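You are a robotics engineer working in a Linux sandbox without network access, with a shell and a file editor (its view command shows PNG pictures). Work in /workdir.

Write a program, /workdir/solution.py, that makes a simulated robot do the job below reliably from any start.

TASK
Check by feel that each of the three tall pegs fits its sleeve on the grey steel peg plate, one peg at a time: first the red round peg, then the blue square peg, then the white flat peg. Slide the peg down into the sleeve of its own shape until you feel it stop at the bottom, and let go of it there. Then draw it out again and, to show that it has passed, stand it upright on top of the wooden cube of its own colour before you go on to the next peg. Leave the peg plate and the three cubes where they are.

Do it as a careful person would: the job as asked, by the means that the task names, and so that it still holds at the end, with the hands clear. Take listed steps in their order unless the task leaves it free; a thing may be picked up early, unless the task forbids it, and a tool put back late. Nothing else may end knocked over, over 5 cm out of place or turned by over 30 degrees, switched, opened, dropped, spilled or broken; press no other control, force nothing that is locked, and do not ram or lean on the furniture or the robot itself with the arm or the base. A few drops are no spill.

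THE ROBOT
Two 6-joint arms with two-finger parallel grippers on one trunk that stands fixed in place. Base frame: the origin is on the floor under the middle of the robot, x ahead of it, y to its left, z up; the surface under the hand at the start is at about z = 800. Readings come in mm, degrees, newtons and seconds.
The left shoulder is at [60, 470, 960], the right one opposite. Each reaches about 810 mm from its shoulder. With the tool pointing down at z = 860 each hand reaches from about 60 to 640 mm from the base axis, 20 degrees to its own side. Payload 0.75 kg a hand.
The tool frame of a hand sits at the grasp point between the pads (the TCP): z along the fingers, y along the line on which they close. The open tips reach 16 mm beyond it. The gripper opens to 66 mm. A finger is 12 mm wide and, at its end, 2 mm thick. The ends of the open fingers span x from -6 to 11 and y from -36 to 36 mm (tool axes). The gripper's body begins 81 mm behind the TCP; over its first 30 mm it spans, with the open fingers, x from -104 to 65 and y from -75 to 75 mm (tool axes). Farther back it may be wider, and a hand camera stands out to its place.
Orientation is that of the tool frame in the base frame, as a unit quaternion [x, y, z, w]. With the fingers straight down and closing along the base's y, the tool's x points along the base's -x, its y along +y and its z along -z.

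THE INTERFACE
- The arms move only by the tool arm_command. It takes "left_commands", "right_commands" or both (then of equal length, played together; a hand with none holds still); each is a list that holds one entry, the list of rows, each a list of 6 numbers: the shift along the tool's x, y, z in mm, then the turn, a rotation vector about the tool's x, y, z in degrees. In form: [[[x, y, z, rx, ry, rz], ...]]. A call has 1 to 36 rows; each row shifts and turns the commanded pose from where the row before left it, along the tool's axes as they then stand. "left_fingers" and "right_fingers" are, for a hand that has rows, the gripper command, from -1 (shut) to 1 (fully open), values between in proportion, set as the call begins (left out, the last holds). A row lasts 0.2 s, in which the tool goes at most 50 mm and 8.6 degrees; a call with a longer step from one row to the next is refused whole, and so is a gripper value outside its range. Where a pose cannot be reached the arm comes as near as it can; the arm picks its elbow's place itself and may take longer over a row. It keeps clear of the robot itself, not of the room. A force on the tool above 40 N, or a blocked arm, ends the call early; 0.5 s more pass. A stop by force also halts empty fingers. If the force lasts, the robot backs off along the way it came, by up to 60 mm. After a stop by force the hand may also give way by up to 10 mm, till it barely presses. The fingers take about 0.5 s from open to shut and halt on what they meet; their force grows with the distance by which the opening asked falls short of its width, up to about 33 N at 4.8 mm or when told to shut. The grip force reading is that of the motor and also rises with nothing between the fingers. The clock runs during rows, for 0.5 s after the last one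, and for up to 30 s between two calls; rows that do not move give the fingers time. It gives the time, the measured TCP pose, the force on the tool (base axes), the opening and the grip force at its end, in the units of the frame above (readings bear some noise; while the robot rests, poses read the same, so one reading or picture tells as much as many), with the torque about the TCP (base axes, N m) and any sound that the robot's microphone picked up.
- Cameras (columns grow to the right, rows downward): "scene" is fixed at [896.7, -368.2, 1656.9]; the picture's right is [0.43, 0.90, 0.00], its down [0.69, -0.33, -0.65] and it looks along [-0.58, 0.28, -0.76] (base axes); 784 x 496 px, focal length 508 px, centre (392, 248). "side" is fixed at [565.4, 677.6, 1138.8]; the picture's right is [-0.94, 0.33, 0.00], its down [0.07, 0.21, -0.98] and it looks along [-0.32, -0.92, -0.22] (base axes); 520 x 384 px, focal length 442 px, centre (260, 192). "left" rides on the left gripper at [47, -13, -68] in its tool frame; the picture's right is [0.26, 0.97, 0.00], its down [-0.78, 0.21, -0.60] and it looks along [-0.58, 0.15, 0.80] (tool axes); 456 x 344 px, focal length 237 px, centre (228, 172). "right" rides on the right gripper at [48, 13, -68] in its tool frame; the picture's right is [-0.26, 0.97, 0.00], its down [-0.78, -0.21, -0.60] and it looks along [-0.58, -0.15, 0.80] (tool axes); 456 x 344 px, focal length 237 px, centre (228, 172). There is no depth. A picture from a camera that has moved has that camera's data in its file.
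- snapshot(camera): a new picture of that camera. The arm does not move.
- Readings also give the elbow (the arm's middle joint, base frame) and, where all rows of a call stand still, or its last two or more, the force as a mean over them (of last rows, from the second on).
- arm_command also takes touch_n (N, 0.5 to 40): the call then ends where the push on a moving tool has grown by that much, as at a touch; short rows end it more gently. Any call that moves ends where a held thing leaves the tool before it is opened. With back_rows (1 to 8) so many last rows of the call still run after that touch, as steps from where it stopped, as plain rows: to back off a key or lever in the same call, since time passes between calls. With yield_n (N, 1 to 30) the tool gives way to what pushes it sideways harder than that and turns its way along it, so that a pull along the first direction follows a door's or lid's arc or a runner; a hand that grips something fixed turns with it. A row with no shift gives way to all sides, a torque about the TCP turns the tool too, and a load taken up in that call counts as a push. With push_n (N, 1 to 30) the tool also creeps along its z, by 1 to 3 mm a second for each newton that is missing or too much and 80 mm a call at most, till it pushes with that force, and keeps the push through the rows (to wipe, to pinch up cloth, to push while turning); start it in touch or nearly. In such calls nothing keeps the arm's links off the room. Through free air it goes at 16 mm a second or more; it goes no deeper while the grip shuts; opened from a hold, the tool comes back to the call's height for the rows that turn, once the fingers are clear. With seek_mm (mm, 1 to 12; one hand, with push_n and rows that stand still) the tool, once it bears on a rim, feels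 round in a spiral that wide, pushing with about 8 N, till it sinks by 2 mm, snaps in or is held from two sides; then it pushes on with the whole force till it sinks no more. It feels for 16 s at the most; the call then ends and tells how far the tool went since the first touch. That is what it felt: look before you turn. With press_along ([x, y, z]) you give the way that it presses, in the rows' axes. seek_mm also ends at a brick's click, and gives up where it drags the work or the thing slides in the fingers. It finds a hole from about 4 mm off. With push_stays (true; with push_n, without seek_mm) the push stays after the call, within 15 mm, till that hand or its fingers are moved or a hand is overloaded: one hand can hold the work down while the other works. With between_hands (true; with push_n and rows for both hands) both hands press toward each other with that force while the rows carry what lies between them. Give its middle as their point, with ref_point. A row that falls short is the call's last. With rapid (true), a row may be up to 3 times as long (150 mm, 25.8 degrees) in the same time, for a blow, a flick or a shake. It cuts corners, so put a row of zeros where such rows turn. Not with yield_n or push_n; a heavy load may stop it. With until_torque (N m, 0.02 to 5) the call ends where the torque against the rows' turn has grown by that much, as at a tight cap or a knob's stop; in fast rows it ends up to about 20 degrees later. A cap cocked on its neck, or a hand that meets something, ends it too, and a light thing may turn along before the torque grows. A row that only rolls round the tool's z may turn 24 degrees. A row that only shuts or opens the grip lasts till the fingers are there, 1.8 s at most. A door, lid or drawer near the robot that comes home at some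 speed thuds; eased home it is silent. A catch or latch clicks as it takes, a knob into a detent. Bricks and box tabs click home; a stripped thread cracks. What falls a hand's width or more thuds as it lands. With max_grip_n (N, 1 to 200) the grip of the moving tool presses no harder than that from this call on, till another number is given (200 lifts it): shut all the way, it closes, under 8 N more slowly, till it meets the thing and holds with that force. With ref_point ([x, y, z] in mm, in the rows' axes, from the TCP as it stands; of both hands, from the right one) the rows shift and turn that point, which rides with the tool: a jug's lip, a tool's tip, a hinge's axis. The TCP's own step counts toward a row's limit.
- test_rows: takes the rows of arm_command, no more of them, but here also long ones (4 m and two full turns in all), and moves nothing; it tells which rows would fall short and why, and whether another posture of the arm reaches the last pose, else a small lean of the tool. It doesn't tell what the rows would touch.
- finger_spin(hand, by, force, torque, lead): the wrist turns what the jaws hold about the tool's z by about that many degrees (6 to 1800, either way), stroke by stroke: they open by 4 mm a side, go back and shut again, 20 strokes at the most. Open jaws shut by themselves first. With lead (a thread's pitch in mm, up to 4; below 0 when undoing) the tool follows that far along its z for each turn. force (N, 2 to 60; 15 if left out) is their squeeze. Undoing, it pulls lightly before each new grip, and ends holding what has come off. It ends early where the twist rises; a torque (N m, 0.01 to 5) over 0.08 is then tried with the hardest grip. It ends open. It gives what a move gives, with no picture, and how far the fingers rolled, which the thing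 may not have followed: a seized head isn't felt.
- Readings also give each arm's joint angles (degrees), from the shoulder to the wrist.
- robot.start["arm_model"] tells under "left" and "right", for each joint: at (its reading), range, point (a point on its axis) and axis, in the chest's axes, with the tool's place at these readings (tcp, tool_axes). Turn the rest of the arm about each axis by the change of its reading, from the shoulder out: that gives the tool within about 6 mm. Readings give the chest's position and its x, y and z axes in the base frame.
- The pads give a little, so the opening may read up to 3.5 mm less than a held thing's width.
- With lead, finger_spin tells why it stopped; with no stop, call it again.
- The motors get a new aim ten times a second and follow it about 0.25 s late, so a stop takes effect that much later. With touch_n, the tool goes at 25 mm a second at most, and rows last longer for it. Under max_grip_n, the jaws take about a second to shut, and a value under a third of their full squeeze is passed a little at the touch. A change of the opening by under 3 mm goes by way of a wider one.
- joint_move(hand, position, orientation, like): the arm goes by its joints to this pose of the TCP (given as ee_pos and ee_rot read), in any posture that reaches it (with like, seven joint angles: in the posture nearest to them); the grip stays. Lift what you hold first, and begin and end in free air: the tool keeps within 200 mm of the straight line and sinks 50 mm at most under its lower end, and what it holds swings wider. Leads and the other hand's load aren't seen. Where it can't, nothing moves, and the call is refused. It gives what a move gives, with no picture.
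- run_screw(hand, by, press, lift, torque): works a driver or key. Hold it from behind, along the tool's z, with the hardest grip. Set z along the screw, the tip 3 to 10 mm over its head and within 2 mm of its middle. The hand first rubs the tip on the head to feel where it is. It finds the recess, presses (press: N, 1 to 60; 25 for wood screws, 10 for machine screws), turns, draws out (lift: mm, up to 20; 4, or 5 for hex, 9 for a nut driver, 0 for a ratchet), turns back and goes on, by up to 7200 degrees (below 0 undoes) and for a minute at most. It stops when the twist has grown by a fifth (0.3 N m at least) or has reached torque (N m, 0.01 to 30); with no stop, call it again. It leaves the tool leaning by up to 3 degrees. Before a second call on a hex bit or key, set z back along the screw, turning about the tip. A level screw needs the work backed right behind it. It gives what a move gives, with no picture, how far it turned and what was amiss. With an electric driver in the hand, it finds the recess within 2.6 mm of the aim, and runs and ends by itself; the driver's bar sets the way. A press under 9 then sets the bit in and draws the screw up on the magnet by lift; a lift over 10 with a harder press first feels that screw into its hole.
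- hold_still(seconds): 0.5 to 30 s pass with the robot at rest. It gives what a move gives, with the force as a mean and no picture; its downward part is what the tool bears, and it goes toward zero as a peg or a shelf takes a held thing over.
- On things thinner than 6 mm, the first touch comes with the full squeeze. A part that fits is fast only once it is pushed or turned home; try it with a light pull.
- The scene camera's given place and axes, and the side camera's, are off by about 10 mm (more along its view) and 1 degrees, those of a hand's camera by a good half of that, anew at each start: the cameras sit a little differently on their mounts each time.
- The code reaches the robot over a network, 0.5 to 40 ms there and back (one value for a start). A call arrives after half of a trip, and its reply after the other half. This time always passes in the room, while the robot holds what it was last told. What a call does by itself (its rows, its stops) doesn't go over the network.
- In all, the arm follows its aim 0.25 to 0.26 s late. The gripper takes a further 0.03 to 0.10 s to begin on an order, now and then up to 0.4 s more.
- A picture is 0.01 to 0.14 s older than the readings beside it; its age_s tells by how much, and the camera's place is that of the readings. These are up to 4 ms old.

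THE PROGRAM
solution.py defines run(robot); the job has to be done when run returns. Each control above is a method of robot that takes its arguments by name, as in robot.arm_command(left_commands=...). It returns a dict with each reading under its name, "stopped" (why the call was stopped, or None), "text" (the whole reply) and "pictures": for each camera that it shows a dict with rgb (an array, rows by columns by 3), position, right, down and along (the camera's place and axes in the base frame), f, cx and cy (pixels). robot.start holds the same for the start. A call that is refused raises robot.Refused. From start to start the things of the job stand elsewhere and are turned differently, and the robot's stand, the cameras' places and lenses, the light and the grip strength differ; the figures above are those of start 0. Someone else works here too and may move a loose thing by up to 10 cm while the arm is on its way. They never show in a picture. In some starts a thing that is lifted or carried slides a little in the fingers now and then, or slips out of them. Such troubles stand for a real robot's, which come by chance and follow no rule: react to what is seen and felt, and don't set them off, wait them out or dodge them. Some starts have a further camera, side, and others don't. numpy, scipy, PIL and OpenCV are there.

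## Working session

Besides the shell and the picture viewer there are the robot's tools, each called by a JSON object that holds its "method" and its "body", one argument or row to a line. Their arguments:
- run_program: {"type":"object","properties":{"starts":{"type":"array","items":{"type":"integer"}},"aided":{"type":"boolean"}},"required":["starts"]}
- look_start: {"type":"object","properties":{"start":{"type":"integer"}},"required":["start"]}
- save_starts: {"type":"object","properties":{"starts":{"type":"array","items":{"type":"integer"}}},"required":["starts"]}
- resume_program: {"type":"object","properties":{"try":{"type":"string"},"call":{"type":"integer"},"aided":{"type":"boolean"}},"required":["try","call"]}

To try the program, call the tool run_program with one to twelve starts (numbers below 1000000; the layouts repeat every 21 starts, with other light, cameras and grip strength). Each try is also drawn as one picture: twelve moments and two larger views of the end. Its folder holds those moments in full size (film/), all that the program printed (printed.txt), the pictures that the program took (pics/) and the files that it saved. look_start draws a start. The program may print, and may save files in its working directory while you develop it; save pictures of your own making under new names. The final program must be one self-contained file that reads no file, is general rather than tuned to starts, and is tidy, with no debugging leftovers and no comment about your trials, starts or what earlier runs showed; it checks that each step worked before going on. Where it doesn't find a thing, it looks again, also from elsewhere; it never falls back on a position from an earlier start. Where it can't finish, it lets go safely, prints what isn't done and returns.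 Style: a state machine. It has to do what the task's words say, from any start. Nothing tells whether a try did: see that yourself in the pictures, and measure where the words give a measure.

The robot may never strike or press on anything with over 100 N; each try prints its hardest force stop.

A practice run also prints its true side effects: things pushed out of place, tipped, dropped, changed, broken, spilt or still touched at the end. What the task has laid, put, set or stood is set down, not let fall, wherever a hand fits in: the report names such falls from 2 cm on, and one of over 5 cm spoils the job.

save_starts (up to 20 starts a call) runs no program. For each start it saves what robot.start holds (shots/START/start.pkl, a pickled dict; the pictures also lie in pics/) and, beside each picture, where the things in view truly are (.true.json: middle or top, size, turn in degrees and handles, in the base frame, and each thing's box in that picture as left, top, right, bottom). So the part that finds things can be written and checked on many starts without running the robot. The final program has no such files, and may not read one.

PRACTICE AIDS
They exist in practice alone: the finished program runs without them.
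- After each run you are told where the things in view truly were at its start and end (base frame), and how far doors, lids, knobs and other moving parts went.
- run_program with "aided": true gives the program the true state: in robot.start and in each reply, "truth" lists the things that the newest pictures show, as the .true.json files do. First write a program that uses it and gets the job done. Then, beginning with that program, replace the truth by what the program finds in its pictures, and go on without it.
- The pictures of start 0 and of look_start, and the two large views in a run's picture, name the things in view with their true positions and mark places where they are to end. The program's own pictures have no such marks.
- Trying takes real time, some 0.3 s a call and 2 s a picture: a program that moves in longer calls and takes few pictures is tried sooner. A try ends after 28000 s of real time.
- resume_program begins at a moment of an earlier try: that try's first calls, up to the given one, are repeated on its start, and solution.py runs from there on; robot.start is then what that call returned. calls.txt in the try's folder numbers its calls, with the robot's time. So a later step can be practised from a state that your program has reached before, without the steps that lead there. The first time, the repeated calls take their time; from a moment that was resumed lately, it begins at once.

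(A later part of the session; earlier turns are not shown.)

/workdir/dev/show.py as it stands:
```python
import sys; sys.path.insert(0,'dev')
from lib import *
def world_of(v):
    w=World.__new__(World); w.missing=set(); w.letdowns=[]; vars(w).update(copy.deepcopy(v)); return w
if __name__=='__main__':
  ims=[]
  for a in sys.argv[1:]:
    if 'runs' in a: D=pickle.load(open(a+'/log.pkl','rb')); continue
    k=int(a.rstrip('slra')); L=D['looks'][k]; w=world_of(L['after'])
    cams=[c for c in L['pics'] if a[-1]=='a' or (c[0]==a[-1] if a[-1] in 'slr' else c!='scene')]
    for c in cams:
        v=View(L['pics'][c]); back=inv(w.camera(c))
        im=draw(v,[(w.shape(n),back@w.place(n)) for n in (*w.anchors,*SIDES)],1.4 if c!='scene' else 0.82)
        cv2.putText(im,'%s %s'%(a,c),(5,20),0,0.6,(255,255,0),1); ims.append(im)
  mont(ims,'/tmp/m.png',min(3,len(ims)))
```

```bash
cd /workdir && cat src/f_arm.py src/g_plan.py
```

```text
# ---------------------------------------------------------------------------- moving an arm

# How far each joint's command has to run ahead of it when it turns backward and forward.
LEADS = np.array([[-0.15, -1.7, -0.4, -0.15, -0.2, -0.2], [0.1, 0.5, 0.4, 0.15, 0.2, 0.15]])
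LEAD_GAINS = np.array([1.5, 2.5, 0.6, 0.5, 0.5, 0.5])   # how fast a lead swings over, per degree of travel
FULLY_OPEN = 66.0
ROWS_PER_CALL = 36


class Setback(Exception):
    """A move did not go as planned."""


def paced(hand, path, speed):
    """The path of joint angles cut into rows of at most `speed` mm, eased at both ends."""
    tools = [tool_pose(hand, joints) for joints in path]
    marks = np.cumsum([0] + [gap(one, other, 4.5) + 1e-6 for one, other in itertools.pairwise(tools)])
    count = int(marks[-1] / speed + min(2, marks[-1] / 4)) + 1
    strides = np.minimum(np.minimum(np.arange(count), np.arange(count)[::-1]) + 1, 3)
    ticks = np.cumsum(strides) / strides.sum() * marks[-1]
    return np.transpose([np.interp(ticks, marks, angles) for angles in np.transpose(path)])


class Arm:
    """Brings one hand to true poses, leading each joint by what its friction takes."""

    def __init__(self, robot, world, hand):
        self.robot, self.world, self.hand = robot, world, hand
        self.aim = self.joints
        self.leads = LEADS.copy()

    @property
    def joints(self):
        return self.world.joints[self.hand]

    @property
    def tool(self):
        return self.world.tool(self.hand)

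    @property
    def opening(self):
        return self.world.openings[self.hand]

    def send(self, aims, **options):
        """Command these joint angles, one set a row. Returns why the robot stopped early, or None."""
        poses = [tool_pose(self.hand, self.aim)]
        for aim in aims:
            parts = int(gap(poses[-1], tool_pose(self.hand, aim), 5.8) / 46) + 1
            poses += [tool_pose(self.hand, joints) for joints in np.linspace(self.aim, aim, parts + 1)[1:]]
            self.aim = aim
        rows = [to_twist(inv(one) @ other).round(5).tolist() for one, other in itertools.pairwise(poses)]
        for batch in np.array_split(rows, -(-len(rows) // ROWS_PER_CALL)):
            reply = self.robot.arm_command(**{f"{self.hand}_commands": [batch.tolist()]}, **options)
            self.world.take_readings(reply)
            if reply["stopped"] or "out of reach" in reply["text"]:
                self.aim = self.joints
                return reply["stopped"] or "out of reach"
        return None

    def follow(self, path, speed, free=True, **options):
        """Go along a path of joint readings. In free air the leads are learnt from where it ends."""
        start = self.joints
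        rows = paced(self.hand, [start, *path], speed)
        lead, aims = self.aim - start, []
        ahead = rows[np.minimum(np.arange(len(rows)) + 2, len(rows) - 1)]
        for row, change in zip(rows, np.diff([start, *ahead], axis=0)):
            lead = (lead + LEAD_GAINS * change).clip(*self.leads)
            aims.append(row + lead)
        stop = self.send(aims + aims[-1:] * 2, **options)
        if free and stop:
            raise Setback(f"the {self.hand} arm stopped: {stop}")
        if free:
            driven = abs(self.leads - lead) < 0.05
            self.leads += (rows[-1] - self.joints).clip(-0.7, 0.7) * (0.1 * driven + 0.15 * driven.any(0))
            self.leads = self.leads.clip(LEADS - 0.9, LEADS + 0.9)
            self.leads.sort(axis=0)
        return stop

    def slide(self, tool, speed=12.0, **options):
        """Go to a pose in a straight line."""
        return self.follow([self.world.readings_for(self.hand, step) for step in line(self.tool, tool)],
                           speed, **options)

    def settle(self, tool, within):
        for _ in range(4):
            if gap(self.tool, tool) > within:
                self.slide(tool)

    def relax(self):
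        """Stop pushing, without moving."""
        self.send([self.joints + self.leads.mean(0)] * 3)

    def set_opening(self, opening):
        order = float(np.clip(2 * opening / FULLY_OPEN - 1, -1, 1))
        self.send([self.aim] * 5, **{f"{self.hand}_fingers": order})


# ---------------------------------------------------------------------------- planning

# For each joint: its lowest angle, the ends of its easy range, its highest angle, the cost at the limit.
JOINT_RANGES = np.array([(-110, -90, 90, 110, 1), (-60, -30, 54, 67, 2), (31, 72, 140, 160, 5),
                         (-150, -60, 60, 150, 1.5), (20, 42, 110, 122, 2), (-168, -100, 100, 168, 1)]).T
PALM = (box(169, 150, -140, -81, -19.5), box(35, 60, -81, -60, 47.5), box(80, 80, -220, -140))
PAD = np.array([3.0, 0.0, 4.0])   # the point of the tool that is put on a peg's axis
GRIP_HEIGHT = 17.0                # above the peg's middle
PLATFORM_EDGE, PLATFORM_TOP = 200.0, 835.0
STAND_OFF = 60.0
RELAY_COST = 3.0

Hold = collections.namedtuple("Hold", "cost hand twin grip")   # grip: the tool's pose in the twin's frame
Plan = collections.namedtuple("Plan", "cost hold base seat")   # seat: on the base, or on the table if that is None


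def strain(joints):
    low, easy_low, easy_high, high, cost = JOINT_RANGES
    excess = np.maximum((easy_low - joints) / (easy_low - low), (joints - easy_high) / (high - easy_high)).clip(0)
    return cost @ excess ** 2 if excess.max() <= 1 else np.inf


@functools.cache
def hand_points(opening):
    return np.vstack([solid.skin for solid in (*jaws(opening).solids, *jaws(opening).screens, *PALM)])


def width_in(peg, grip):
    return SECTIONS[peg][int(abs(grip[1, 1]) > 0.7)]


def opening_for(peg, grip):
    return min(width_in(peg, grip) + 28, FULLY_OPEN)


def headroom(points):
    return (points[:, 2] - np.where(points[:, 0] < PLATFORM_EDGE, PLATFORM_TOP, TABLE_Z)).min()


def twins(peg, place):
    """The turns that map a peg onto itself and leave it fit to be gripped across its y or x."""
    period = SHAPES[peg].period
    if lean_of(place) < 30:
        return [pose(axes=turn(z=yaw)) for yaw in np.arange(0, 360, period or 15)]
    first = 0 if period else np.degrees(np.arctan2(place[2, 1], place[2, 0]))
    return [pose(axes=turn(z=first + yaw) @ turn(x=flip))
            for yaw in np.arange(0, 360, period or 180) for flip in (0, 180)]


class Planner:
    """Chooses the hand, the grip and the seat for taking a peg somewhere."""

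    def __init__(self, world, peg):
        self.world, self.peg = world, peg
        self.efforts = {}

    def effort(self, hand, place, grip):
        """The cost of taking or leaving the peg at this place: strain on the arm and lack of room."""
        tool, opening = place @ grip, opening_for(self.peg, grip)
        key = hand, opening, (tool.round(2) + 0.0).tobytes()
        if key not in self.efforts:
            cost = np.inf
            if norm(wrist_of(hand, tool)) < UPPER_ARM + FOREARM:
                stops = (tool, raised(tool, 45), backed(tool, STAND_OFF))
                cost = np.mean([strain(self.world.readings_for(hand, stop)) for stop in stops])
            if cost < np.inf:
                points = hand_points(opening)
                room = min(self.world.room(carry(stop, points), [self.peg])
                           for stop in (tool, backed(tool, STAND_OFF / 2), backed(tool, STAND_OFF)))
                room = min(room, headroom(carry(tool, points[points[:, 2] < -20])))
                cost += 8 * max(0.0, 1 - room / 20) ** 2 if room > 3 else np.inf
            self.efforts[key] = cost
        return self.efforts[key]

    def holds(self, place, tilt_step=7.5):
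        """The ways to take the peg where it rests: for each hand and grip the easiest."""
        found = []
        sides = (0, 90) if SHAPES[self.peg].period == 180 else (0,)
        turns = twins(self.peg, place)
        for hand, side, tilt in itertools.product(SIDES, sides, np.arange(-60, 70, tilt_step)):
            grip = pose((0, 0, GRIP_HEIGHT), hand_axes(side, tilt)) @ pose(-PAD)
            options = []
            for twin in turns:
                tool = place @ twin @ grip
                if tool[2, 2] < -0.45 and abs(tool[2, 1]) < 0.6:
                    lack = TABLE_Z + 3 - carry(tool, jaws(opening_for(self.peg, grip)).solids[0].corners)[:, 2].min()
                    shallow = backed(grip, max(0.0, lack / -tool[2, 2]))
                    options.append(Hold(self.effort(hand, place @ twin, shallow), hand, twin, shallow))
            found += sorted((hold for hold in options if hold.cost < np.inf), key=lambda hold: hold.cost)[:1]
        return found

    def direct(self, holds, base, options):
        """The best plan that takes the peg to one of these seats in one go."""
        frame = self.world.place(base) if base else np.eye(4)
        best = Plan(np.inf, None, base, None)
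        for hold in holds:
            tilt = np.degrees(np.arctan2(-hold.grip[2, 0], -hold.grip[2, 2]))
            cost = hold.cost + ((tilt - 5) / (20 if base == "plate" else 35)) ** 2
            for seat in options if cost < best.cost else ():
                total = cost + self.effort(hold.hand, frame @ seat, hold.grip)
                if total < best.cost:
                    best = Plan(total, hold, base, seat)
        return best

    def free_spots(self):
        """Places on the table around the plate with room for the peg and the fingers."""
        middle = self.world.place("plate")[1, 3]
        spots = [np.array([x, middle + y, TABLE_Z + HALF])
                 for x in range(300, 560, 50) for y in range(-300, 301, 50)]
        spots = [spot for spot in spots if self.world.room(spot - [[0, 0, 30]], [self.peg]) > 55]
        return sorted(spots, key=lambda spot: max(norm(spot - shoulder) for shoulder in SHOULDERS.values()))

    def relay(self, holds, base):
        """The best plan that stands the peg on the table, to be taken anew from there."""
        best = Plan(np.inf, None, None, None)
        for index, spot in enumerate(self.free_spots()):
            if index >= 5 and best.cost < 12:
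                break
            for yaw in np.arange(0, SHAPES[self.peg].period or 1, 30):
                place = pose(spot, turn(z=yaw))
                plan = self.direct(holds, None, [place @ twin for twin in twins(self.peg, place)])
                cost = plan.cost + RELAY_COST
                if base and cost < best.cost:
                    cost += self.direct(self.holds(place, 15), base, seats(self.peg, base)).cost
                if cost < best.cost:
                    best = plan._replace(cost=cost)
        return best

    def plan(self, base):
        """A plan toward the base, or just onto the table if that is None. None if there is no way."""
        place, hand = self.world.place(self.peg), self.world.holders.get(self.peg)
        holds = [Hold(0.0, hand, np.eye(4), inv(place) @ self.world.tool(hand))] if hand else self.holds(place)
        best = self.direct(holds, base, seats(self.peg, base) if base else ())
        if holds and best.cost > RELAY_COST + 2:
            best = min(best, self.relay(holds, base), key=lambda plan: plan.cost)
        return best if best.cost < np.inf else None


def moving_points(world, hand):
    """Points on a hand and on what it holds, in the tool frame."""
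    held = [carry(inv(world.tool(hand)) @ world.place(name), SHAPES[name].solids[0].skin)
            for name, holder in world.holders.items() if holder == hand]
    return np.vstack([hand_points(round(world.openings[hand])), *held])


def within_reach(world, hand, tool):
    """The pose, drawn in toward the shoulder as far as the elbow needs."""
    inward = pose(-3 * unit(wrist_of(hand, tool) * (1, 1, 0)))
    for _ in range(60):
        if world.readings_for(hand, tool)[2] < JOINT_RANGES[0, 2]:
            tool = inward @ tool
    return tool


def aloft(world, hand, tool, height):
    """The pose, raised until the hand and its load are this high above the table."""
    lowest = carry(tool, moving_points(world, hand))[:, 2].min()
    return within_reach(world, hand, raised(tool, max(0.0, TABLE_Z + height - lowest)))


def route(world, hand, goal):
    """Joint readings that lead up, across above all things and down to a pose."""
    def readings(tools):
        return [world.readings_for(hand, tool).clip(JOINT_RANGES[0] - 2, JOINT_RANGES[3] + 2) for tool in tools]

    start, points = world.tool(hand), moving_points(world, hand)
    for height in (98, 120, 145, 170, 200):
        up, over = (aloft(world, hand, tool, height) for tool in (start, goal))
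        across = np.linspace(*readings([up, over]), 24)
        swept = [carry(world.tool(hand, joints), points) for joints in across]
        if all(world.room(cloud) > 15 and cloud[:, 2].min() > TABLE_Z + 90 for cloud in swept):
            break
    return [*readings(line(start, up)), *across, *readings(line(over, goal))]


def parking_pose(hand):
    """High up at the hand's own side, with its camera looking across the table."""
    return pose((340, 340 * SIDES[hand], 1070), hand_axes(-55 * SIDES[hand], 0))


def lookout(world, hand, view, tool, name):
    """The pose itself if the hand's camera sees a thing from there, else one higher up and farther back."""
    def worth(option):
        return min(world.worth_from(view, hand, option, name), 0.45)

    back = unit(tool[:3, 0] * (1, 1, 0))
    options = [aloft(world, hand, pose(distance * back + side * tool[:3, 1]) @ tool, 140)
               for distance in range(40, 201, 40) for side in (0, -50, 50)]
    return max([tool, *(option for option in options if strain(world.readings_for(hand, option)) < np.inf)], key=worth)


def likeliest_hole(misses):
    """Where to aim beside a sleeve's believed axis, given the offsets at which the peg met the rim."""
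    spots = np.mgrid[-12:13, -12:13].reshape(2, -1).T / 4
    odds = np.exp(-norm(spots, axis=1) ** 2 / 2)
    for miss in misses:
        odds *= 1 - 0.8 * np.exp(-(norm(spots - miss, axis=1) / CLEARANCE) ** 4)
    return spots[np.argmax((norm(spots[:, None] - spots, axis=2) < CLEARANCE) @ odds)]


def viewpoints(world, hand, point, distance):
    """Poses from which a hand's camera sees a point past the fingers, the easiest first."""
    bearing = np.degrees(np.arctan2(*(point - SHOULDERS[hand])[1::-1]))
    points, options = moving_points(world, hand), []
    for swing, tilt, side in itertools.product((0, -50, 50), (-15, 0, 15), (-0.4, 0.4)):
        sight = carry(world.mounts[hand], distance * unit(np.array([side, -0.3, 1])))
        tool = pose(point, hand_axes(bearing + swing, tilt)) @ pose(-sight)
        tool = raised(tool, max(0.0, TABLE_Z + 100 - carry(tool, points)[:, 2].min()))
        cost = strain(world.readings_for(hand, tool)) + 0.002 * abs(swing) + 0.01 * abs(tilt)
        if cost < np.inf and world.room(carry(tool, points)) > 15 and tool[0, 3] > 230 and abs(tool[1, 3]) < 460:
            options.append((cost, tool))
    return [tool for _, tool in sorted(options, key=lambda option: option[0])]
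```

```bash
cd /workdir && cat src/h_job.py dev/hook.py build.sh dev/sum.sh; df -h . | tail -1
```

```text
# ---------------------------------------------------------------------------- the job

State = enum.Enum("State", "SURVEY SEARCH PLAN APPROACH GRASP LIFT CARRY ALIGN LOWER RELEASE CHECK "
                           "RECOVER FINISH ABANDON DONE")
CAMERAS = ("scene", *SIDES)
TRIES_PER_LEG = 20


class Job:
    """The state machine. The job is a list of legs, each of which takes a peg to a base;
    every state has a method of its name that does one step, checks it and names the next state."""

    def __init__(self, robot):
        self.robot = robot
        self.world = World(robot.start)
        self.arms = {hand: Arm(robot, self.world, hand) for hand in SIDES}
        self.views = {camera: View(robot.start["pictures"][camera]) for camera in CAMERAS}
        self.legs = [(peg, base) for peg in SLEEVES for base in ("plate", cube_of(peg))]
        self.tries = collections.Counter()
        self.chosen = None   # the plan in progress
        self.sought = None   # the thing that SEARCH looks for, or has just found
        self.misses = []     # the offsets at which the held peg met its sleeve's rim

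    def run(self):
        state = State.SURVEY
        while state is not State.DONE:
            try:
                state = getattr(self, state.name.lower())()
            except (Setback, self.robot.Refused) as trouble:
                print(f"{state.name.lower()}: {trouble}")
                state = State.DONE if state is State.ABANDON else State.RECOVER
        for peg, base in self.legs:
            print(f"Not done: the {peg} " + ("was not tried in its sleeve." if base == "plate" else f"is not on the {base}."))

    # ---- what the states share

    @property
    def peg(self):
        return self.legs[0][0]

    @property
    def arm(self):
        return self.arms[self.chosen.hold.hand]

    def seat(self):
        base = self.chosen.base
        return self.world.place(base) @ self.chosen.seat if base else self.chosen.seat

    def gripping_pose(self):
        return self.world.place(self.peg) @ self.chosen.hold.twin @ self.chosen.hold.grip

    def seating_pose(self, height=0.0):
        """The tool pose that holds the peg this far above its seat."""
        return raised(self.seat(), height) @ inv(self.world.place(self.peg)) @ self.arm.tool

    def hovering_pose(self):
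        return within_reach(self.world, self.arm.hand, self.seating_pose(self.depth() + 32))

    def depth(self):
        """How far the peg's seat lies below the rim."""
        return SLEEVE_TOP - SLEEVE_FLOOR if self.chosen.base == "plate" else 0.0

    def foot(self):
        """Where the peg's foot is, measured from its seat."""
        return carry(self.world.place(self.peg), (0, 0, -HALF)) - carry(self.seat(), (0, 0, -HALF))

    def look(self, cameras, *wanted):
        """Take pictures and review the known and the wanted things in them. Returns those that they show."""
        views = {camera: View(self.robot.snapshot(camera=camera)["pictures"][camera]) for camera in cameras}
        return {name for name in SHAPES if name in (*wanted, *self.world.anchors) and self.world.review(views, name)}

    def glance(self):
        return self.look(("scene", self.arm.hand))

    def miss(self, name):
        self.sought = name
        return State.SEARCH

    def outdated(self, planned, needed):
        """Whether things have moved so that the planned tool pose no longer serves."""
        points = carry(needed, hand_points(opening_for(self.peg, self.chosen.hold.grip)))
        return gap(planned, needed) > 15 or self.world.room(points, [self.peg]) < 1

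    def travel(self, arm, tool):
        if gap(arm.tool, tool) > 20:
            arm.follow(route(self.world, arm.hand, tool), 22.0 if self.world.holders else 30.0)

    def park(self, *hands):
        for hand in sorted(hands, key=lambda hand: -SIDES[hand] * self.world.tool(hand)[1, 3]):
            self.travel(self.arms[hand], parking_pose(hand))

    def grips_peg(self):
        return -5 < self.arm.opening - width_in(self.peg, self.chosen.hold.grip) < 2.5

    def check_grip(self):
        if not self.grips_peg():
            raise Setback(f"the {self.peg} is not in the fingers")

    def feel_down(self, aim):
        """Lower the peg in short steps until it lags behind them. Returns where its foot met something, or None."""
        arm, trail, trim = self.arm, [self.foot()], np.zeros(2)
        target = trail[0][2]
        lag = np.radians(0.6) * norm((arm.tool[:3, 3] - SHOULDERS[arm.hand])[:2])
        while target > -8 - lag:
            height = trail[-1][2]
            step = 2.0 if min(height, abs(height - self.depth() - 3)) < 7 or height > target + 3 else 4.0
            target -= step
            arm.slide(pose((*aim + trim, 0)) @ self.seating_pose(target), free=False)
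            self.check_grip()
            trail.append(self.foot())
            if trail[-1][2] > max(target + lag, height - 0.3 * step):
                return next(point for point in trail if point[2] < trail[-1][2] + 0.8)
            trim = (trim + 0.3 * (aim - trail[-1][:2])).clip(-1.5, 1.5)
        return None

    # ---- the states

    def survey(self):
        for hand in SIDES:
            self.world.weigh({hand: self.views[hand]}, hand)
        self.park(*SIDES)
        self.look(CAMERAS, *SHAPES)
        return State.PLAN

    def search(self):
        """Look for a thing where it was last, then from the parking poses, then all over the table."""
        name, world = self.sought, self.world
        if name in world.anchors and self.inspect(name, world.place(name)[:3, 3], 220):
            return State.PLAN
        world.forget(name)
        self.park(*SIDES)
        if name in self.look(CAMERAS, name):
            return State.PLAN
        middle = world.place("plate")[1, 3] if "plate" in world.anchors else 0.0
        for y, x in itertools.product((110, 330, -110, -330), (300, 480, 660)):
            if self.inspect(name, np.array([x, middle + y, TABLE_Z]), 330):
                return State.PLAN
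        print(f"The {name} is nowhere to be seen.")
        return State.ABANDON

    def inspect(self, name, point, distance):
        """Look at a point with the nearer hand. Tells whether the thing was seen."""
        near, far = sorted(SIDES, key=lambda hand: norm(point - SHOULDERS[hand]))
        for tool in viewpoints(self.world, near, point, distance)[:1]:
            self.park(far)
            self.travel(self.arms[near], tool)
            return name in self.look(("scene", near), name)
        return False

    def plan(self):
        if not self.legs:
            return State.FINISH
        self.tries[self.legs[0]] += 1
        if self.tries[self.legs[0]] > TRIES_PER_LEG:
            return State.ABANDON
        for name in ("plate", *self.legs[0]):
            if name not in self.world.anchors:
                return self.miss(name)
        plan = Planner(self.world, self.peg).plan(self.legs[0][1])
        if plan is None:
            print(f"There is no way to take the {self.peg} to the {self.legs[0][1]}.")
            return State.ABANDON
        self.chosen = plan
        self.park(*set(SIDES) - {plan.hold.hand})
        return State.CARRY if self.world.holders else State.APPROACH

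    def approach(self):
        """Bring the open fingers round the peg, correcting by sight on the way."""
        arm, planned = self.arm, self.gripping_pose()
        arm.set_opening(opening_for(self.peg, self.chosen.hold.grip))
        self.travel(arm, aloft(self.world, arm.hand, backed(planned, STAND_OFF), 85))
        for before, after in ((STAND_OFF, 8), (8, 0)):
            if self.peg not in self.glance() | {self.sought}:
                arm.slide(backed(arm.tool, STAND_OFF - before))
                return self.miss(self.peg)
            if self.outdated(planned, self.gripping_pose()):
                arm.slide(backed(arm.tool, STAND_OFF - before))
                return State.PLAN
            arm.settle(backed(self.gripping_pose(), before), 6.0)
            arm.slide(backed(self.gripping_pose(), after))
        arm.settle(self.gripping_pose(), 1.5)
        return State.GRASP

    def grasp(self):
        self.sought, self.misses = None, []
        self.arm.set_opening(0)
        self.check_grip()
        self.world.attach(self.peg, self.arm.hand)
        return State.LIFT

    def lift(self):
        self.arm.slide(raised(self.arm.tool, 42), 6.0)
        self.check_grip()
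        return State.PLAN

    def carry(self):
        """Take the peg over its seat, and see on the way that the base is still there."""
        arm, base, planned = self.arm, self.chosen.base, self.seating_pose()
        if base:
            self.travel(arm, lookout(self.world, arm.hand, self.views[arm.hand], self.hovering_pose(), base))
            self.check_grip()
            if base not in self.glance() | {self.sought}:
                return self.miss(base)
            if self.outdated(planned, self.seating_pose()):
                return State.PLAN
        self.travel(arm, self.hovering_pose())
        return State.ALIGN

    def align(self):
        """Come down in steps, correcting by sight, until the peg hangs just above its place."""
        base, planned = self.chosen.base, self.seating_pose()
        for height in (18, 9):
            self.arm.slide(self.seating_pose(self.depth() + height), 6.0)
            self.check_grip()
            self.glance()
            if base in self.world.missing - {self.sought}:
                return self.miss(base)
            if self.outdated(planned, self.seating_pose()):
                return State.PLAN
        self.arm.settle(self.seating_pose(max(self.foot()[2], self.depth() + 5)), 2.5)
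        return State.LOWER

    def lower(self):
        """Feel the peg down until it stops, and check that it did so at its seat."""
        self.sought = None
        touch = self.feel_down(likeliest_hole(self.misses))
        if touch is not None and abs(touch[2]) < 5:
            return State.RELEASE
        print(f"The {self.peg} " + ("met nothing." if touch is None else f"stopped {touch[2]:.0f} mm above its seat."))
        if touch is not None and abs(touch[2] - self.depth()) < 4:
            self.misses.append(touch[:2])
        self.arm.slide(raised(self.arm.tool, self.depth() + 28 - self.foot()[2]), 6.0)
        return State.PLAN

    def release(self):
        """Ease the push, open the fingers and back them away from the peg."""
        self.arm.relax()
        self.world.detach(self.peg, self.seat()[2, 3])
        self.arm.set_opening(opening_for(self.peg, self.chosen.hold.grip))
        self.arm.slide(backed(self.arm.tool, STAND_OFF))
        return State.CHECK

    def check(self):
        if self.peg not in self.glance() and not self.inspect(self.peg, self.world.place(self.peg)[:3, 3], 220):
            self.world.forget(self.peg)
        if self.chosen.base and self.world.stands_on(*self.legs[0]):
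            peg, base = self.legs.pop(0)
            print(f"The {peg} " + ("went down to the bottom of its sleeve." if base == "plate" else f"stands on the {base}."))
        return State.PLAN

    def recover(self):
        """Free the hand after a setback and take stock."""
        self.tries["recover"] += 1
        if self.tries["recover"] > 2 * TRIES_PER_LEG:
            return State.ABANDON
        if not (self.chosen and self.legs):
            return State.PLAN
        self.arm.relax()
        if not (self.world.holders and self.grips_peg()):
            self.world.forget(self.peg)
            self.arm.set_opening(opening_for(self.peg, self.chosen.hold.grip))
        return State.PLAN

    def finish(self):
        """Take the hands away and see that all pegs still stand on their cubes."""
        self.park(*SIDES)
        for peg in sorted(set(SLEEVES) - self.look(CAMERAS)):
            if not self.inspect(peg, self.world.place(peg)[:3, 3], 220):
                self.world.forget(peg)
        self.park(*SIDES)
        self.legs = [(peg, cube_of(peg)) for peg in SLEEVES if not self.world.stands_on(peg, cube_of(peg))]
        return State.PLAN if self.legs else State.DONE

    def abandon(self):
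        """Set down whatever is held and take the hands away."""
        if self.world.holders:
            self.chosen = Planner(self.world, self.peg).plan(None) or self.chosen
            self.travel(self.arm, self.hovering_pose())
            self.feel_down(np.zeros(2))
            self.release()
        self.park(*SIDES)
        return State.DONE


def run(robot):
    Job(robot).run()


# ======================================================================== DEV HOOK
import pickle as _pk, time as _tm, traceback as _tb
np.set_printoptions(precision=1, suppress=True, linewidth=220)
_TN={'peg plate':'plate','red round peg':'red peg','blue square peg':'blue peg','white flat peg':'white peg','red wooden block':'red cube','blue wooden block':'blue cube','white wooden block':'white cube'}
_LOG=[]; _LOOKS=[]; _TXT=[]; _TRUTH={}; _PICS={}; _MOVES=[]
def _say(*a): _TXT.append(' '.join(str(x) for x in a))
class _Rec:
    def __init__(s,r):
        s._r=r; s.start=r.start; s.Refused=r.Refused; _LOG.append(('start',{},r.start))
    def __getattr__(s,n):
        f=getattr(s._r,n)
        def g(**k):
            r=f(**k); _LOG.append((n,k,r))
            for t in r.get('truth') or []:
                if t['name'] in _TN: _TRUTH[_TN[t['name']]]=t
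            _PICS.update(r.get('pictures') or {})
            if n!='snapshot':
                extra=[l for l in r['text'].split('\n') if not l.startswith(('left_','right_','chest','clock')) and 'joints allow' not in l and 'stops so far' not in l]
                if extra or r.get('stopped'): _say('     !! call',len(_LOG)-1,r.get('stopped'),extra)
            return r
        return g
def _wrap_state(n):
    f=getattr(Job,n)
    def g(self):
        _say('== %s call %d cpu %.0f'%(n.upper(),len(_LOG)-1,_tm.process_time()),self.legs[:1])
        r=f(self)
        if n=='plan' and r in (State.APPROACH,State.CARRY):
            p=self.chosen; G=p.hold.grip
            _say('   plan',p.hold.hand,'tilt %.0f'%np.degrees(np.arctan2(-G[2,0],-G[2,2])),'w',width_in(self.peg,G),'base',p.base,'cost %.1f'%p.cost,'seat',self.seat()[:3,3])
        return r
    setattr(Job,n,g)
for _s in State:
    if _s is not State.DONE: _wrap_state(_s.name.lower())
_look=Job.look
def _look2(self,cameras,*wanted,**k):
    before=copy.deepcopy(vars(self.world)); _TRUTH.clear(); _PICS.clear(); _EV.clear(); t=_tm.process_time()
    res=_look(self,cameras,*wanted,**k); w=self.world
    wanted=wanted or ([x for x in (self.chosen.base if w.holders else None,self.peg) if x] if self.legs else list(SLEEVES)); r=[n for n in wanted if n not in res]
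    _LOOKS.append(dict(before=before,after=copy.deepcopy(vars(w)),pics=dict(_PICS),truth=dict(_TRUTH),wanted=wanted,call=len(_LOG)-1))
    o=[]; E=[w.place(n)[:3,3]-_TRUTH[n]['centre'] for n in _TRUTH if n in w.anchors and n!='plate']; m=np.median(E,0) if E else 0
    for n in SHAPES:
        if n in w.anchors and (n in wanted or n in _TRUTH):
            e=w.place(n)[:3,3]-_TRUTH[n]['centre']+[0,0,19*(n=='plate')]-m if n in _TRUTH else w.place(n)[:3,3]
            if n in wanted or norm(e)>4: o.append('%s %s %s'%(n,e,_EV.get(n,'')))
    _say('   look#%d'%(len(_LOOKS)-1),'%.0fs'%(_tm.process_time()-t),'MISSED %s'%r if r else '',('missing %s '%w.missing if w.missing else '')+' | '.join(o))
    return res
Job.look=_look2
_EV={}
_weigh=World.weigh
def _weigh2(self,views,name):
    r=_weigh(self,views,name); l=_EV.setdefault(name,[])
    if len(l)<3: l.append('%.2f/%.2f'%r)
    return r
World.weigh=_weigh2
_follow=Arm.follow
def _follow2(self,path,*a,**k):
    q0,a0,l0=self.joints,self.aim,self.leads.copy()
    try: return _follow(self,path,*a,**k)
    finally:
        h=self.hand; G=tool_pose(h,path[-1]); M=tool_pose(h,self.joints); r=_LOG[-1][2]
        _MOVES.append(dict(hand=h,q0=q0,a0=a0,leads=l0,path=np.array(path),q=self.joints,aim=self.aim,k=k,call=len(_LOG)-1))
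        _say('     %d %s to'%(len(_LOG)-1,h[0]),self.world.tool(h,path[-1])[:3,3],'err',M[:3,3]-G[:3,3],np.array2string(self.joints-path[-1],precision=2),'F',r.get(h+'_force'),'w',r.get(h+'_width'))
Arm.follow=_follow2
_print=print
def print(*a): _say('PRINT',*a); _print(*a)
_run=run
def run(robot):
    try: _run(_Rec(robot))
    except Exception: print(_tb.format_exc())
    finally:
        _say('end calls',len(_LOG),'cpu %.0f'%_tm.process_time())
        open('trace.txt','w').write('\n'.join(_TXT)+'\n'); _pk.dump(dict(log=_LOG,looks=_LOOKS,moves=_MOVES),open('log.pkl','wb'))
#!/bin/sh
cd /workdir; cat src/*.py > solution.py
[ "$1" = final ] || cat dev/hook.py $2 >> solution.py
python3 -c "import ast;ast.parse(open('solution.py').read())" && wc -l solution.py
#!/bin/sh
for r in "$@"; do echo "#### $r $(tail -1 $r/trace.txt)"; grep -h "PRINT\|!!\|MISSED" $r/trace.txt | grep -v "PRINT The .* \(went down\|stands on\)\|stops so far" | sed 's/\(MISSED [^]]*]\).*/\1/' | cut -c1-150 | head -${N:-8}; done
/dev/vda        252G  5.7G   76G   7% /
```

```bash
cd /workdir && export OMP_NUM_THREADS=1; cat dev/scan.py dev/ed.py; ls runs | tr '\n' ' '; python3 dev/scan.py runs/008* runs/009* 2>&1 | cut -c1-220 | head -40
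```

```text
import sys; sys.path.insert(0,'dev')
from show import *
np.set_printoptions(precision=1)
for r in sys.argv[1:]:
    D=pickle.load(open(r+'/log.pkl','rb')); last={}; o=[]; held=set(); worst={}
    for k,L in enumerate(D['looks']):
        w=world_of(L['after']); b=world_of(L['before']); P=truths(L['truth'].values())
        for n in P:
            if n in w.holders: last.pop(n,None); continue
            if n in last and norm(P[n][:3,3]-last[n])>6: o.append('%d MOVED %s %s'%(k,n,P[n][:3,3]-last[n]))
            last[n]=P[n][:3,3]
        for n in w.holders:
            last.pop(n,None)
            d=w.part(n)-b.part(n)
            if norm(d[:3])>3.5 or norm(d[3:5])>4: o.append('%d slid %s %s'%(k,n,d))
        errs={n:w.place(n)[:3,3]-P[n][:3,3] for n in P if n in w.anchors}
        if errs:
          mean=np.median(list(errs.values()),0)
          for n,e in errs.items():
            if norm(e-mean)>max(6,worst.get(n,(0,))[0]): worst[n]=(norm(e-mean),k,e-mean)
        if w.missing: o.append('%d missing %s'%(k,','.join(w.missing)))
    print(r[5:],' | '.join(o[:9]),*['ERR %s %d %s'%(n,*x[1:]) for n,x in worst.items()])
def sub(f,a,b):
    f='/workdir/src/'+f; s=open(f).read(); assert s.count(a)==1,(f,a,s.count(a)); open(f,'w').write(s.replace(a,b))
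def between(f,a,b,new):
    f='/workdir/src/'+f; s=open(f).read(); i=s.index(a); j=s.index(b,i); open(f,'w').write(s[:i]+new+s[j:])
002_start0 003_start1 003_start11 003_start16 003_start7 004_start16 005_start16 006_start0 006_start1 006_start2 006_start3 006_start4 006_start5 006_start6 006_start7 007_start0 007_start10 007_start2 007_start3 007_start5 007_start8 008_start0 008_start2 008_start3 008_start8 009_start10 009_start11 009_start12 009_start13 009_start14 009_start15 009_start17 009_start18 009_start19 009_start5 009_start6 009_start9 008_start0 27 slid white peg [ 0.3 -0.1 -4.8  0.  -0.9 -0.3]
008_start2 27 slid white peg [  3.6   0.2 -27.4  -0.2   0.4  -0.4] | 37 missing white cube
008_start3 27 slid white peg [-0.  -2.2 -6.6 -8.9  0.2 -0. ]
008_start8 
009_start10 
009_start11 
009_start12 32 missing blue peg
009_start13 
009_start14 33 slid white peg [-0.1  0.  -6.5  0.4  0.   0.1]
009_start15 
009_start17 15 slid blue peg [  0.5  -0.6 -33.6  -0.1  -0.7   0.4]
009_start18 
009_start19 27 slid white peg [ 0.1  0.2 -3.6 -0.1  2.   0.1]
009_start5 
009_start6 
009_start9 
```

```bash
cd /workdir && grep -n -B12 -A8 "look#15 " runs/009_start17/trace.txt | cut -c1-200; grep -B6 -A14 "left the tool" runs/008_start8/trace.txt | cut -c1-200 | head -40
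```

```text
93-     89 l to [ 226.5 -108.   859.2] err [ 0.4  1.1 -2.9] [ 0.02  0.18  0.18  0.19 -0.09  0.04] F [-5.2, 17.0, 1.2] w 52.5
94-     90 l to [ 226.5 -108.1  859.3] err [ 0.5  0.6 -2.5] [-0.1   0.24 -0.01  0.66  0.01 -0.22] F [-4.1, 14.1, -1.3] w 52.5
95-     91 l to [ 226.5 -108.1  859.3] err [ 0.3  0.2 -1.9] [ 0.05  0.21 -0.06 -0.09  0.02  0.26] F [-3.6, 8.7, -4.1] w 52.5
96-     92 l to [ 226.5 -108.1  859.3] err [ 1.1 -0.3 -1.2] [ 0.04  0.23 -0.17  0.23 -0.06 -0.42] F [7.3, -17.0, -2.4] w 52.5
97-     93 l to [ 226.5 -108.1  859.3] err [ 0.2 -0.5 -1.6] [-0.07  0.27 -0.2   0.32 -0.02 -0.24] F [5.8, -20.6, -3.9] w 52.5
98-== GRASP call 93 cpu 54 [('blue peg', 'plate')]
99-== LIFT call 94 cpu 54 [('blue peg', 'plate')]
100-     95 l to [ 226.7 -108.   899.4] err [-2.   1.7 -5.1] [-0.12  0.18  0.52 -0.06 -0.14  0.07] F [-0.8, 0.1, -9.0] w 23.9
101-== PLAN call 95 cpu 54 [('blue peg', 'plate')]
102-   plan left tilt 23 w 25 base plate cost 1.1 seat [328.1 111.3 850.5]
103-== CARRY call 95 cpu 54 [('blue peg', 'plate')]
104-     96 l to [209.1 161.7 995.6] err [-1.6  0.7  3.7] [-0.31 -0.73  0.12  0.12  0.13 -0.3 ] F [3.2, -12.7, -0.8] w 23.9
105:   look#15 2s  plate [-0.8  1.  -0.6] ['0.55/0.59'] | blue peg [-0.7  1.1 -0.8] ['-0.25/0.68', '-0.25/0.68', '0.67/0.68']
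106-== PLAN call 98 cpu 57 [('blue peg', 'plate')]
107-   plan left tilt 23 w 25 base plate cost 0.8 seat [328.1 111.4 850.4]
108-== CARRY call 98 cpu 57 [('blue peg', 'plate')]
109-     99 l to [ 328.4  190.5 1029.8] err [ 0.8 -1.   3.2] [ 0.08 -0.36 -0.03 -0.34 -0.41  0.48] F [-11.6, 6.3, -6.2] w 23.9
110-   look#16 1s  plate [-1.   0.7 -0.6] ['0.46/0.49'] | blue peg [-0.5 -0.   0. ] ['0.54/0.57']
111-     102 l to [327.9 110.3 961.7] err [-1.3  0.5  0.5] [ 0.01 -0.41  0.56 -0.33 -0.44  0.16] F [1.5, -1.5, 6.1] w 23.9
112-== ALIGN call 102 cpu 58 [('blue peg', 'plate')]
113-     103 l to [327.9 110.4 947.6] err [ 0.8 -0.4  0.8] [-0.02 -0.13  0.06  0.11 -0.36  0.06] F [0.4, -1.9, 5.6] w 23.9
     125 l to [334.6 158.1 873.2] err [-0.2  0.7  1.4] [-0.12 -0.34  0.33  0.59 -0.07 -0.25] F [-6.4, 6.4, 4.9] w 53.0
     126 l to [334.6 158.1 873.1] err [ 0.1 -1.1  1. ] [-0.07 -0.04 -0.15 -0.03  0.01 -0.04] F [-6.9, 11.4, 1.9] w 53.0
     127 l to [334.6 158.1 873.1] err [ 0.3 -1.2  1. ] [-0.05 -0.02 -0.18 -0.02  0.   -0.03] F [-4.3, 5.6, 3.5] w 53.0
     128 l to [334.6 158.1 873.1] err [ 0.2 -0.8  0.6] [-0.01  0.02 -0.19 -0.14  0.07  0.1 ] F [-2.9, 2.0, 3.9] w 53.0
== GRASP call 128 cpu 63 [('blue peg', 'blue cube')]
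== LIFT call 129 cpu 63 [('blue peg', 'blue cube')]
     !! call 130 stopped in row 11 (left hand): the held thing left the tool; the commanded pose is now the measured one ['stopped in row 11 (left hand): the held thing left the tool; the commanded po
     130 l to [335.  158.  915.4] err [-0.2  0.1  1.3] [ 0.11 -0.2  -0.11 -0.48  0.14  0.44] F [-2.0, 0.9, -0.9] w 0.0
PRINT lift: the left arm stopped: stopped in row 11 (left hand): the held thing left the tool; the commanded pose is now the measured one
== RECOVER call 130 cpu 63 [('blue peg', 'blue cube')]
== PLAN call 132 cpu 63 [('blue peg', 'blue cube')]
== SEARCH call 132 cpu 63 [('blue peg', 'blue cube')]
     133 l to [ 340.   340.  1070.1] err [-2.   0.1  2. ] [ 0.36 -0.84  0.49 -0.75 -0.39  0.44] F [3.1, -2.7, -7.7] w 52.8
   look#21 4s  blue peg [-1.9  1.3 -1.1] ['0.26/0.29', '-0.20/0.96', '0.23/0.40']
== PLAN call 136 cpu 67 [('blue peg', 'blue cube')]
   plan left tilt 30 w 25 base blue cube cost 0.7 seat [524.8  75.8 882.5]
== APPROACH call 136 cpu 68 [('blue peg', 'blue cube')]
     138 l to [304.1 160.3 924.2] err [ 0.1 -0.3  1.4] [-0.11 -0.19  0.05  0.33 -0.03 -0.17] F [0.9, -1.0, 6.6] w 52.8
   look#22 1s  blue peg [-0.3  0.9 -1. ] ['0.48/0.51']
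     141 l to [332.3 158.1 879.6] err [-0.3  0.6  0.6] [ 0.03 -0.19  0.11 -0.13  0.04  0.71] F [-2.6, 3.3, 4.8] w 52.8
   look#23 1s  blue peg [-0.4  0.8 -0.9] ['0.54/0.57']
     144 l to [336.4 157.9 872.6] err [-1.   0.2 -0.4] [-0.08 -0.08  0.18 -0.02 -0.07  0.24] F [-6.5, 9.8, 4.5] w 52.8
== GRASP call 144 cpu 70 [('blue peg', 'blue cube')]
```

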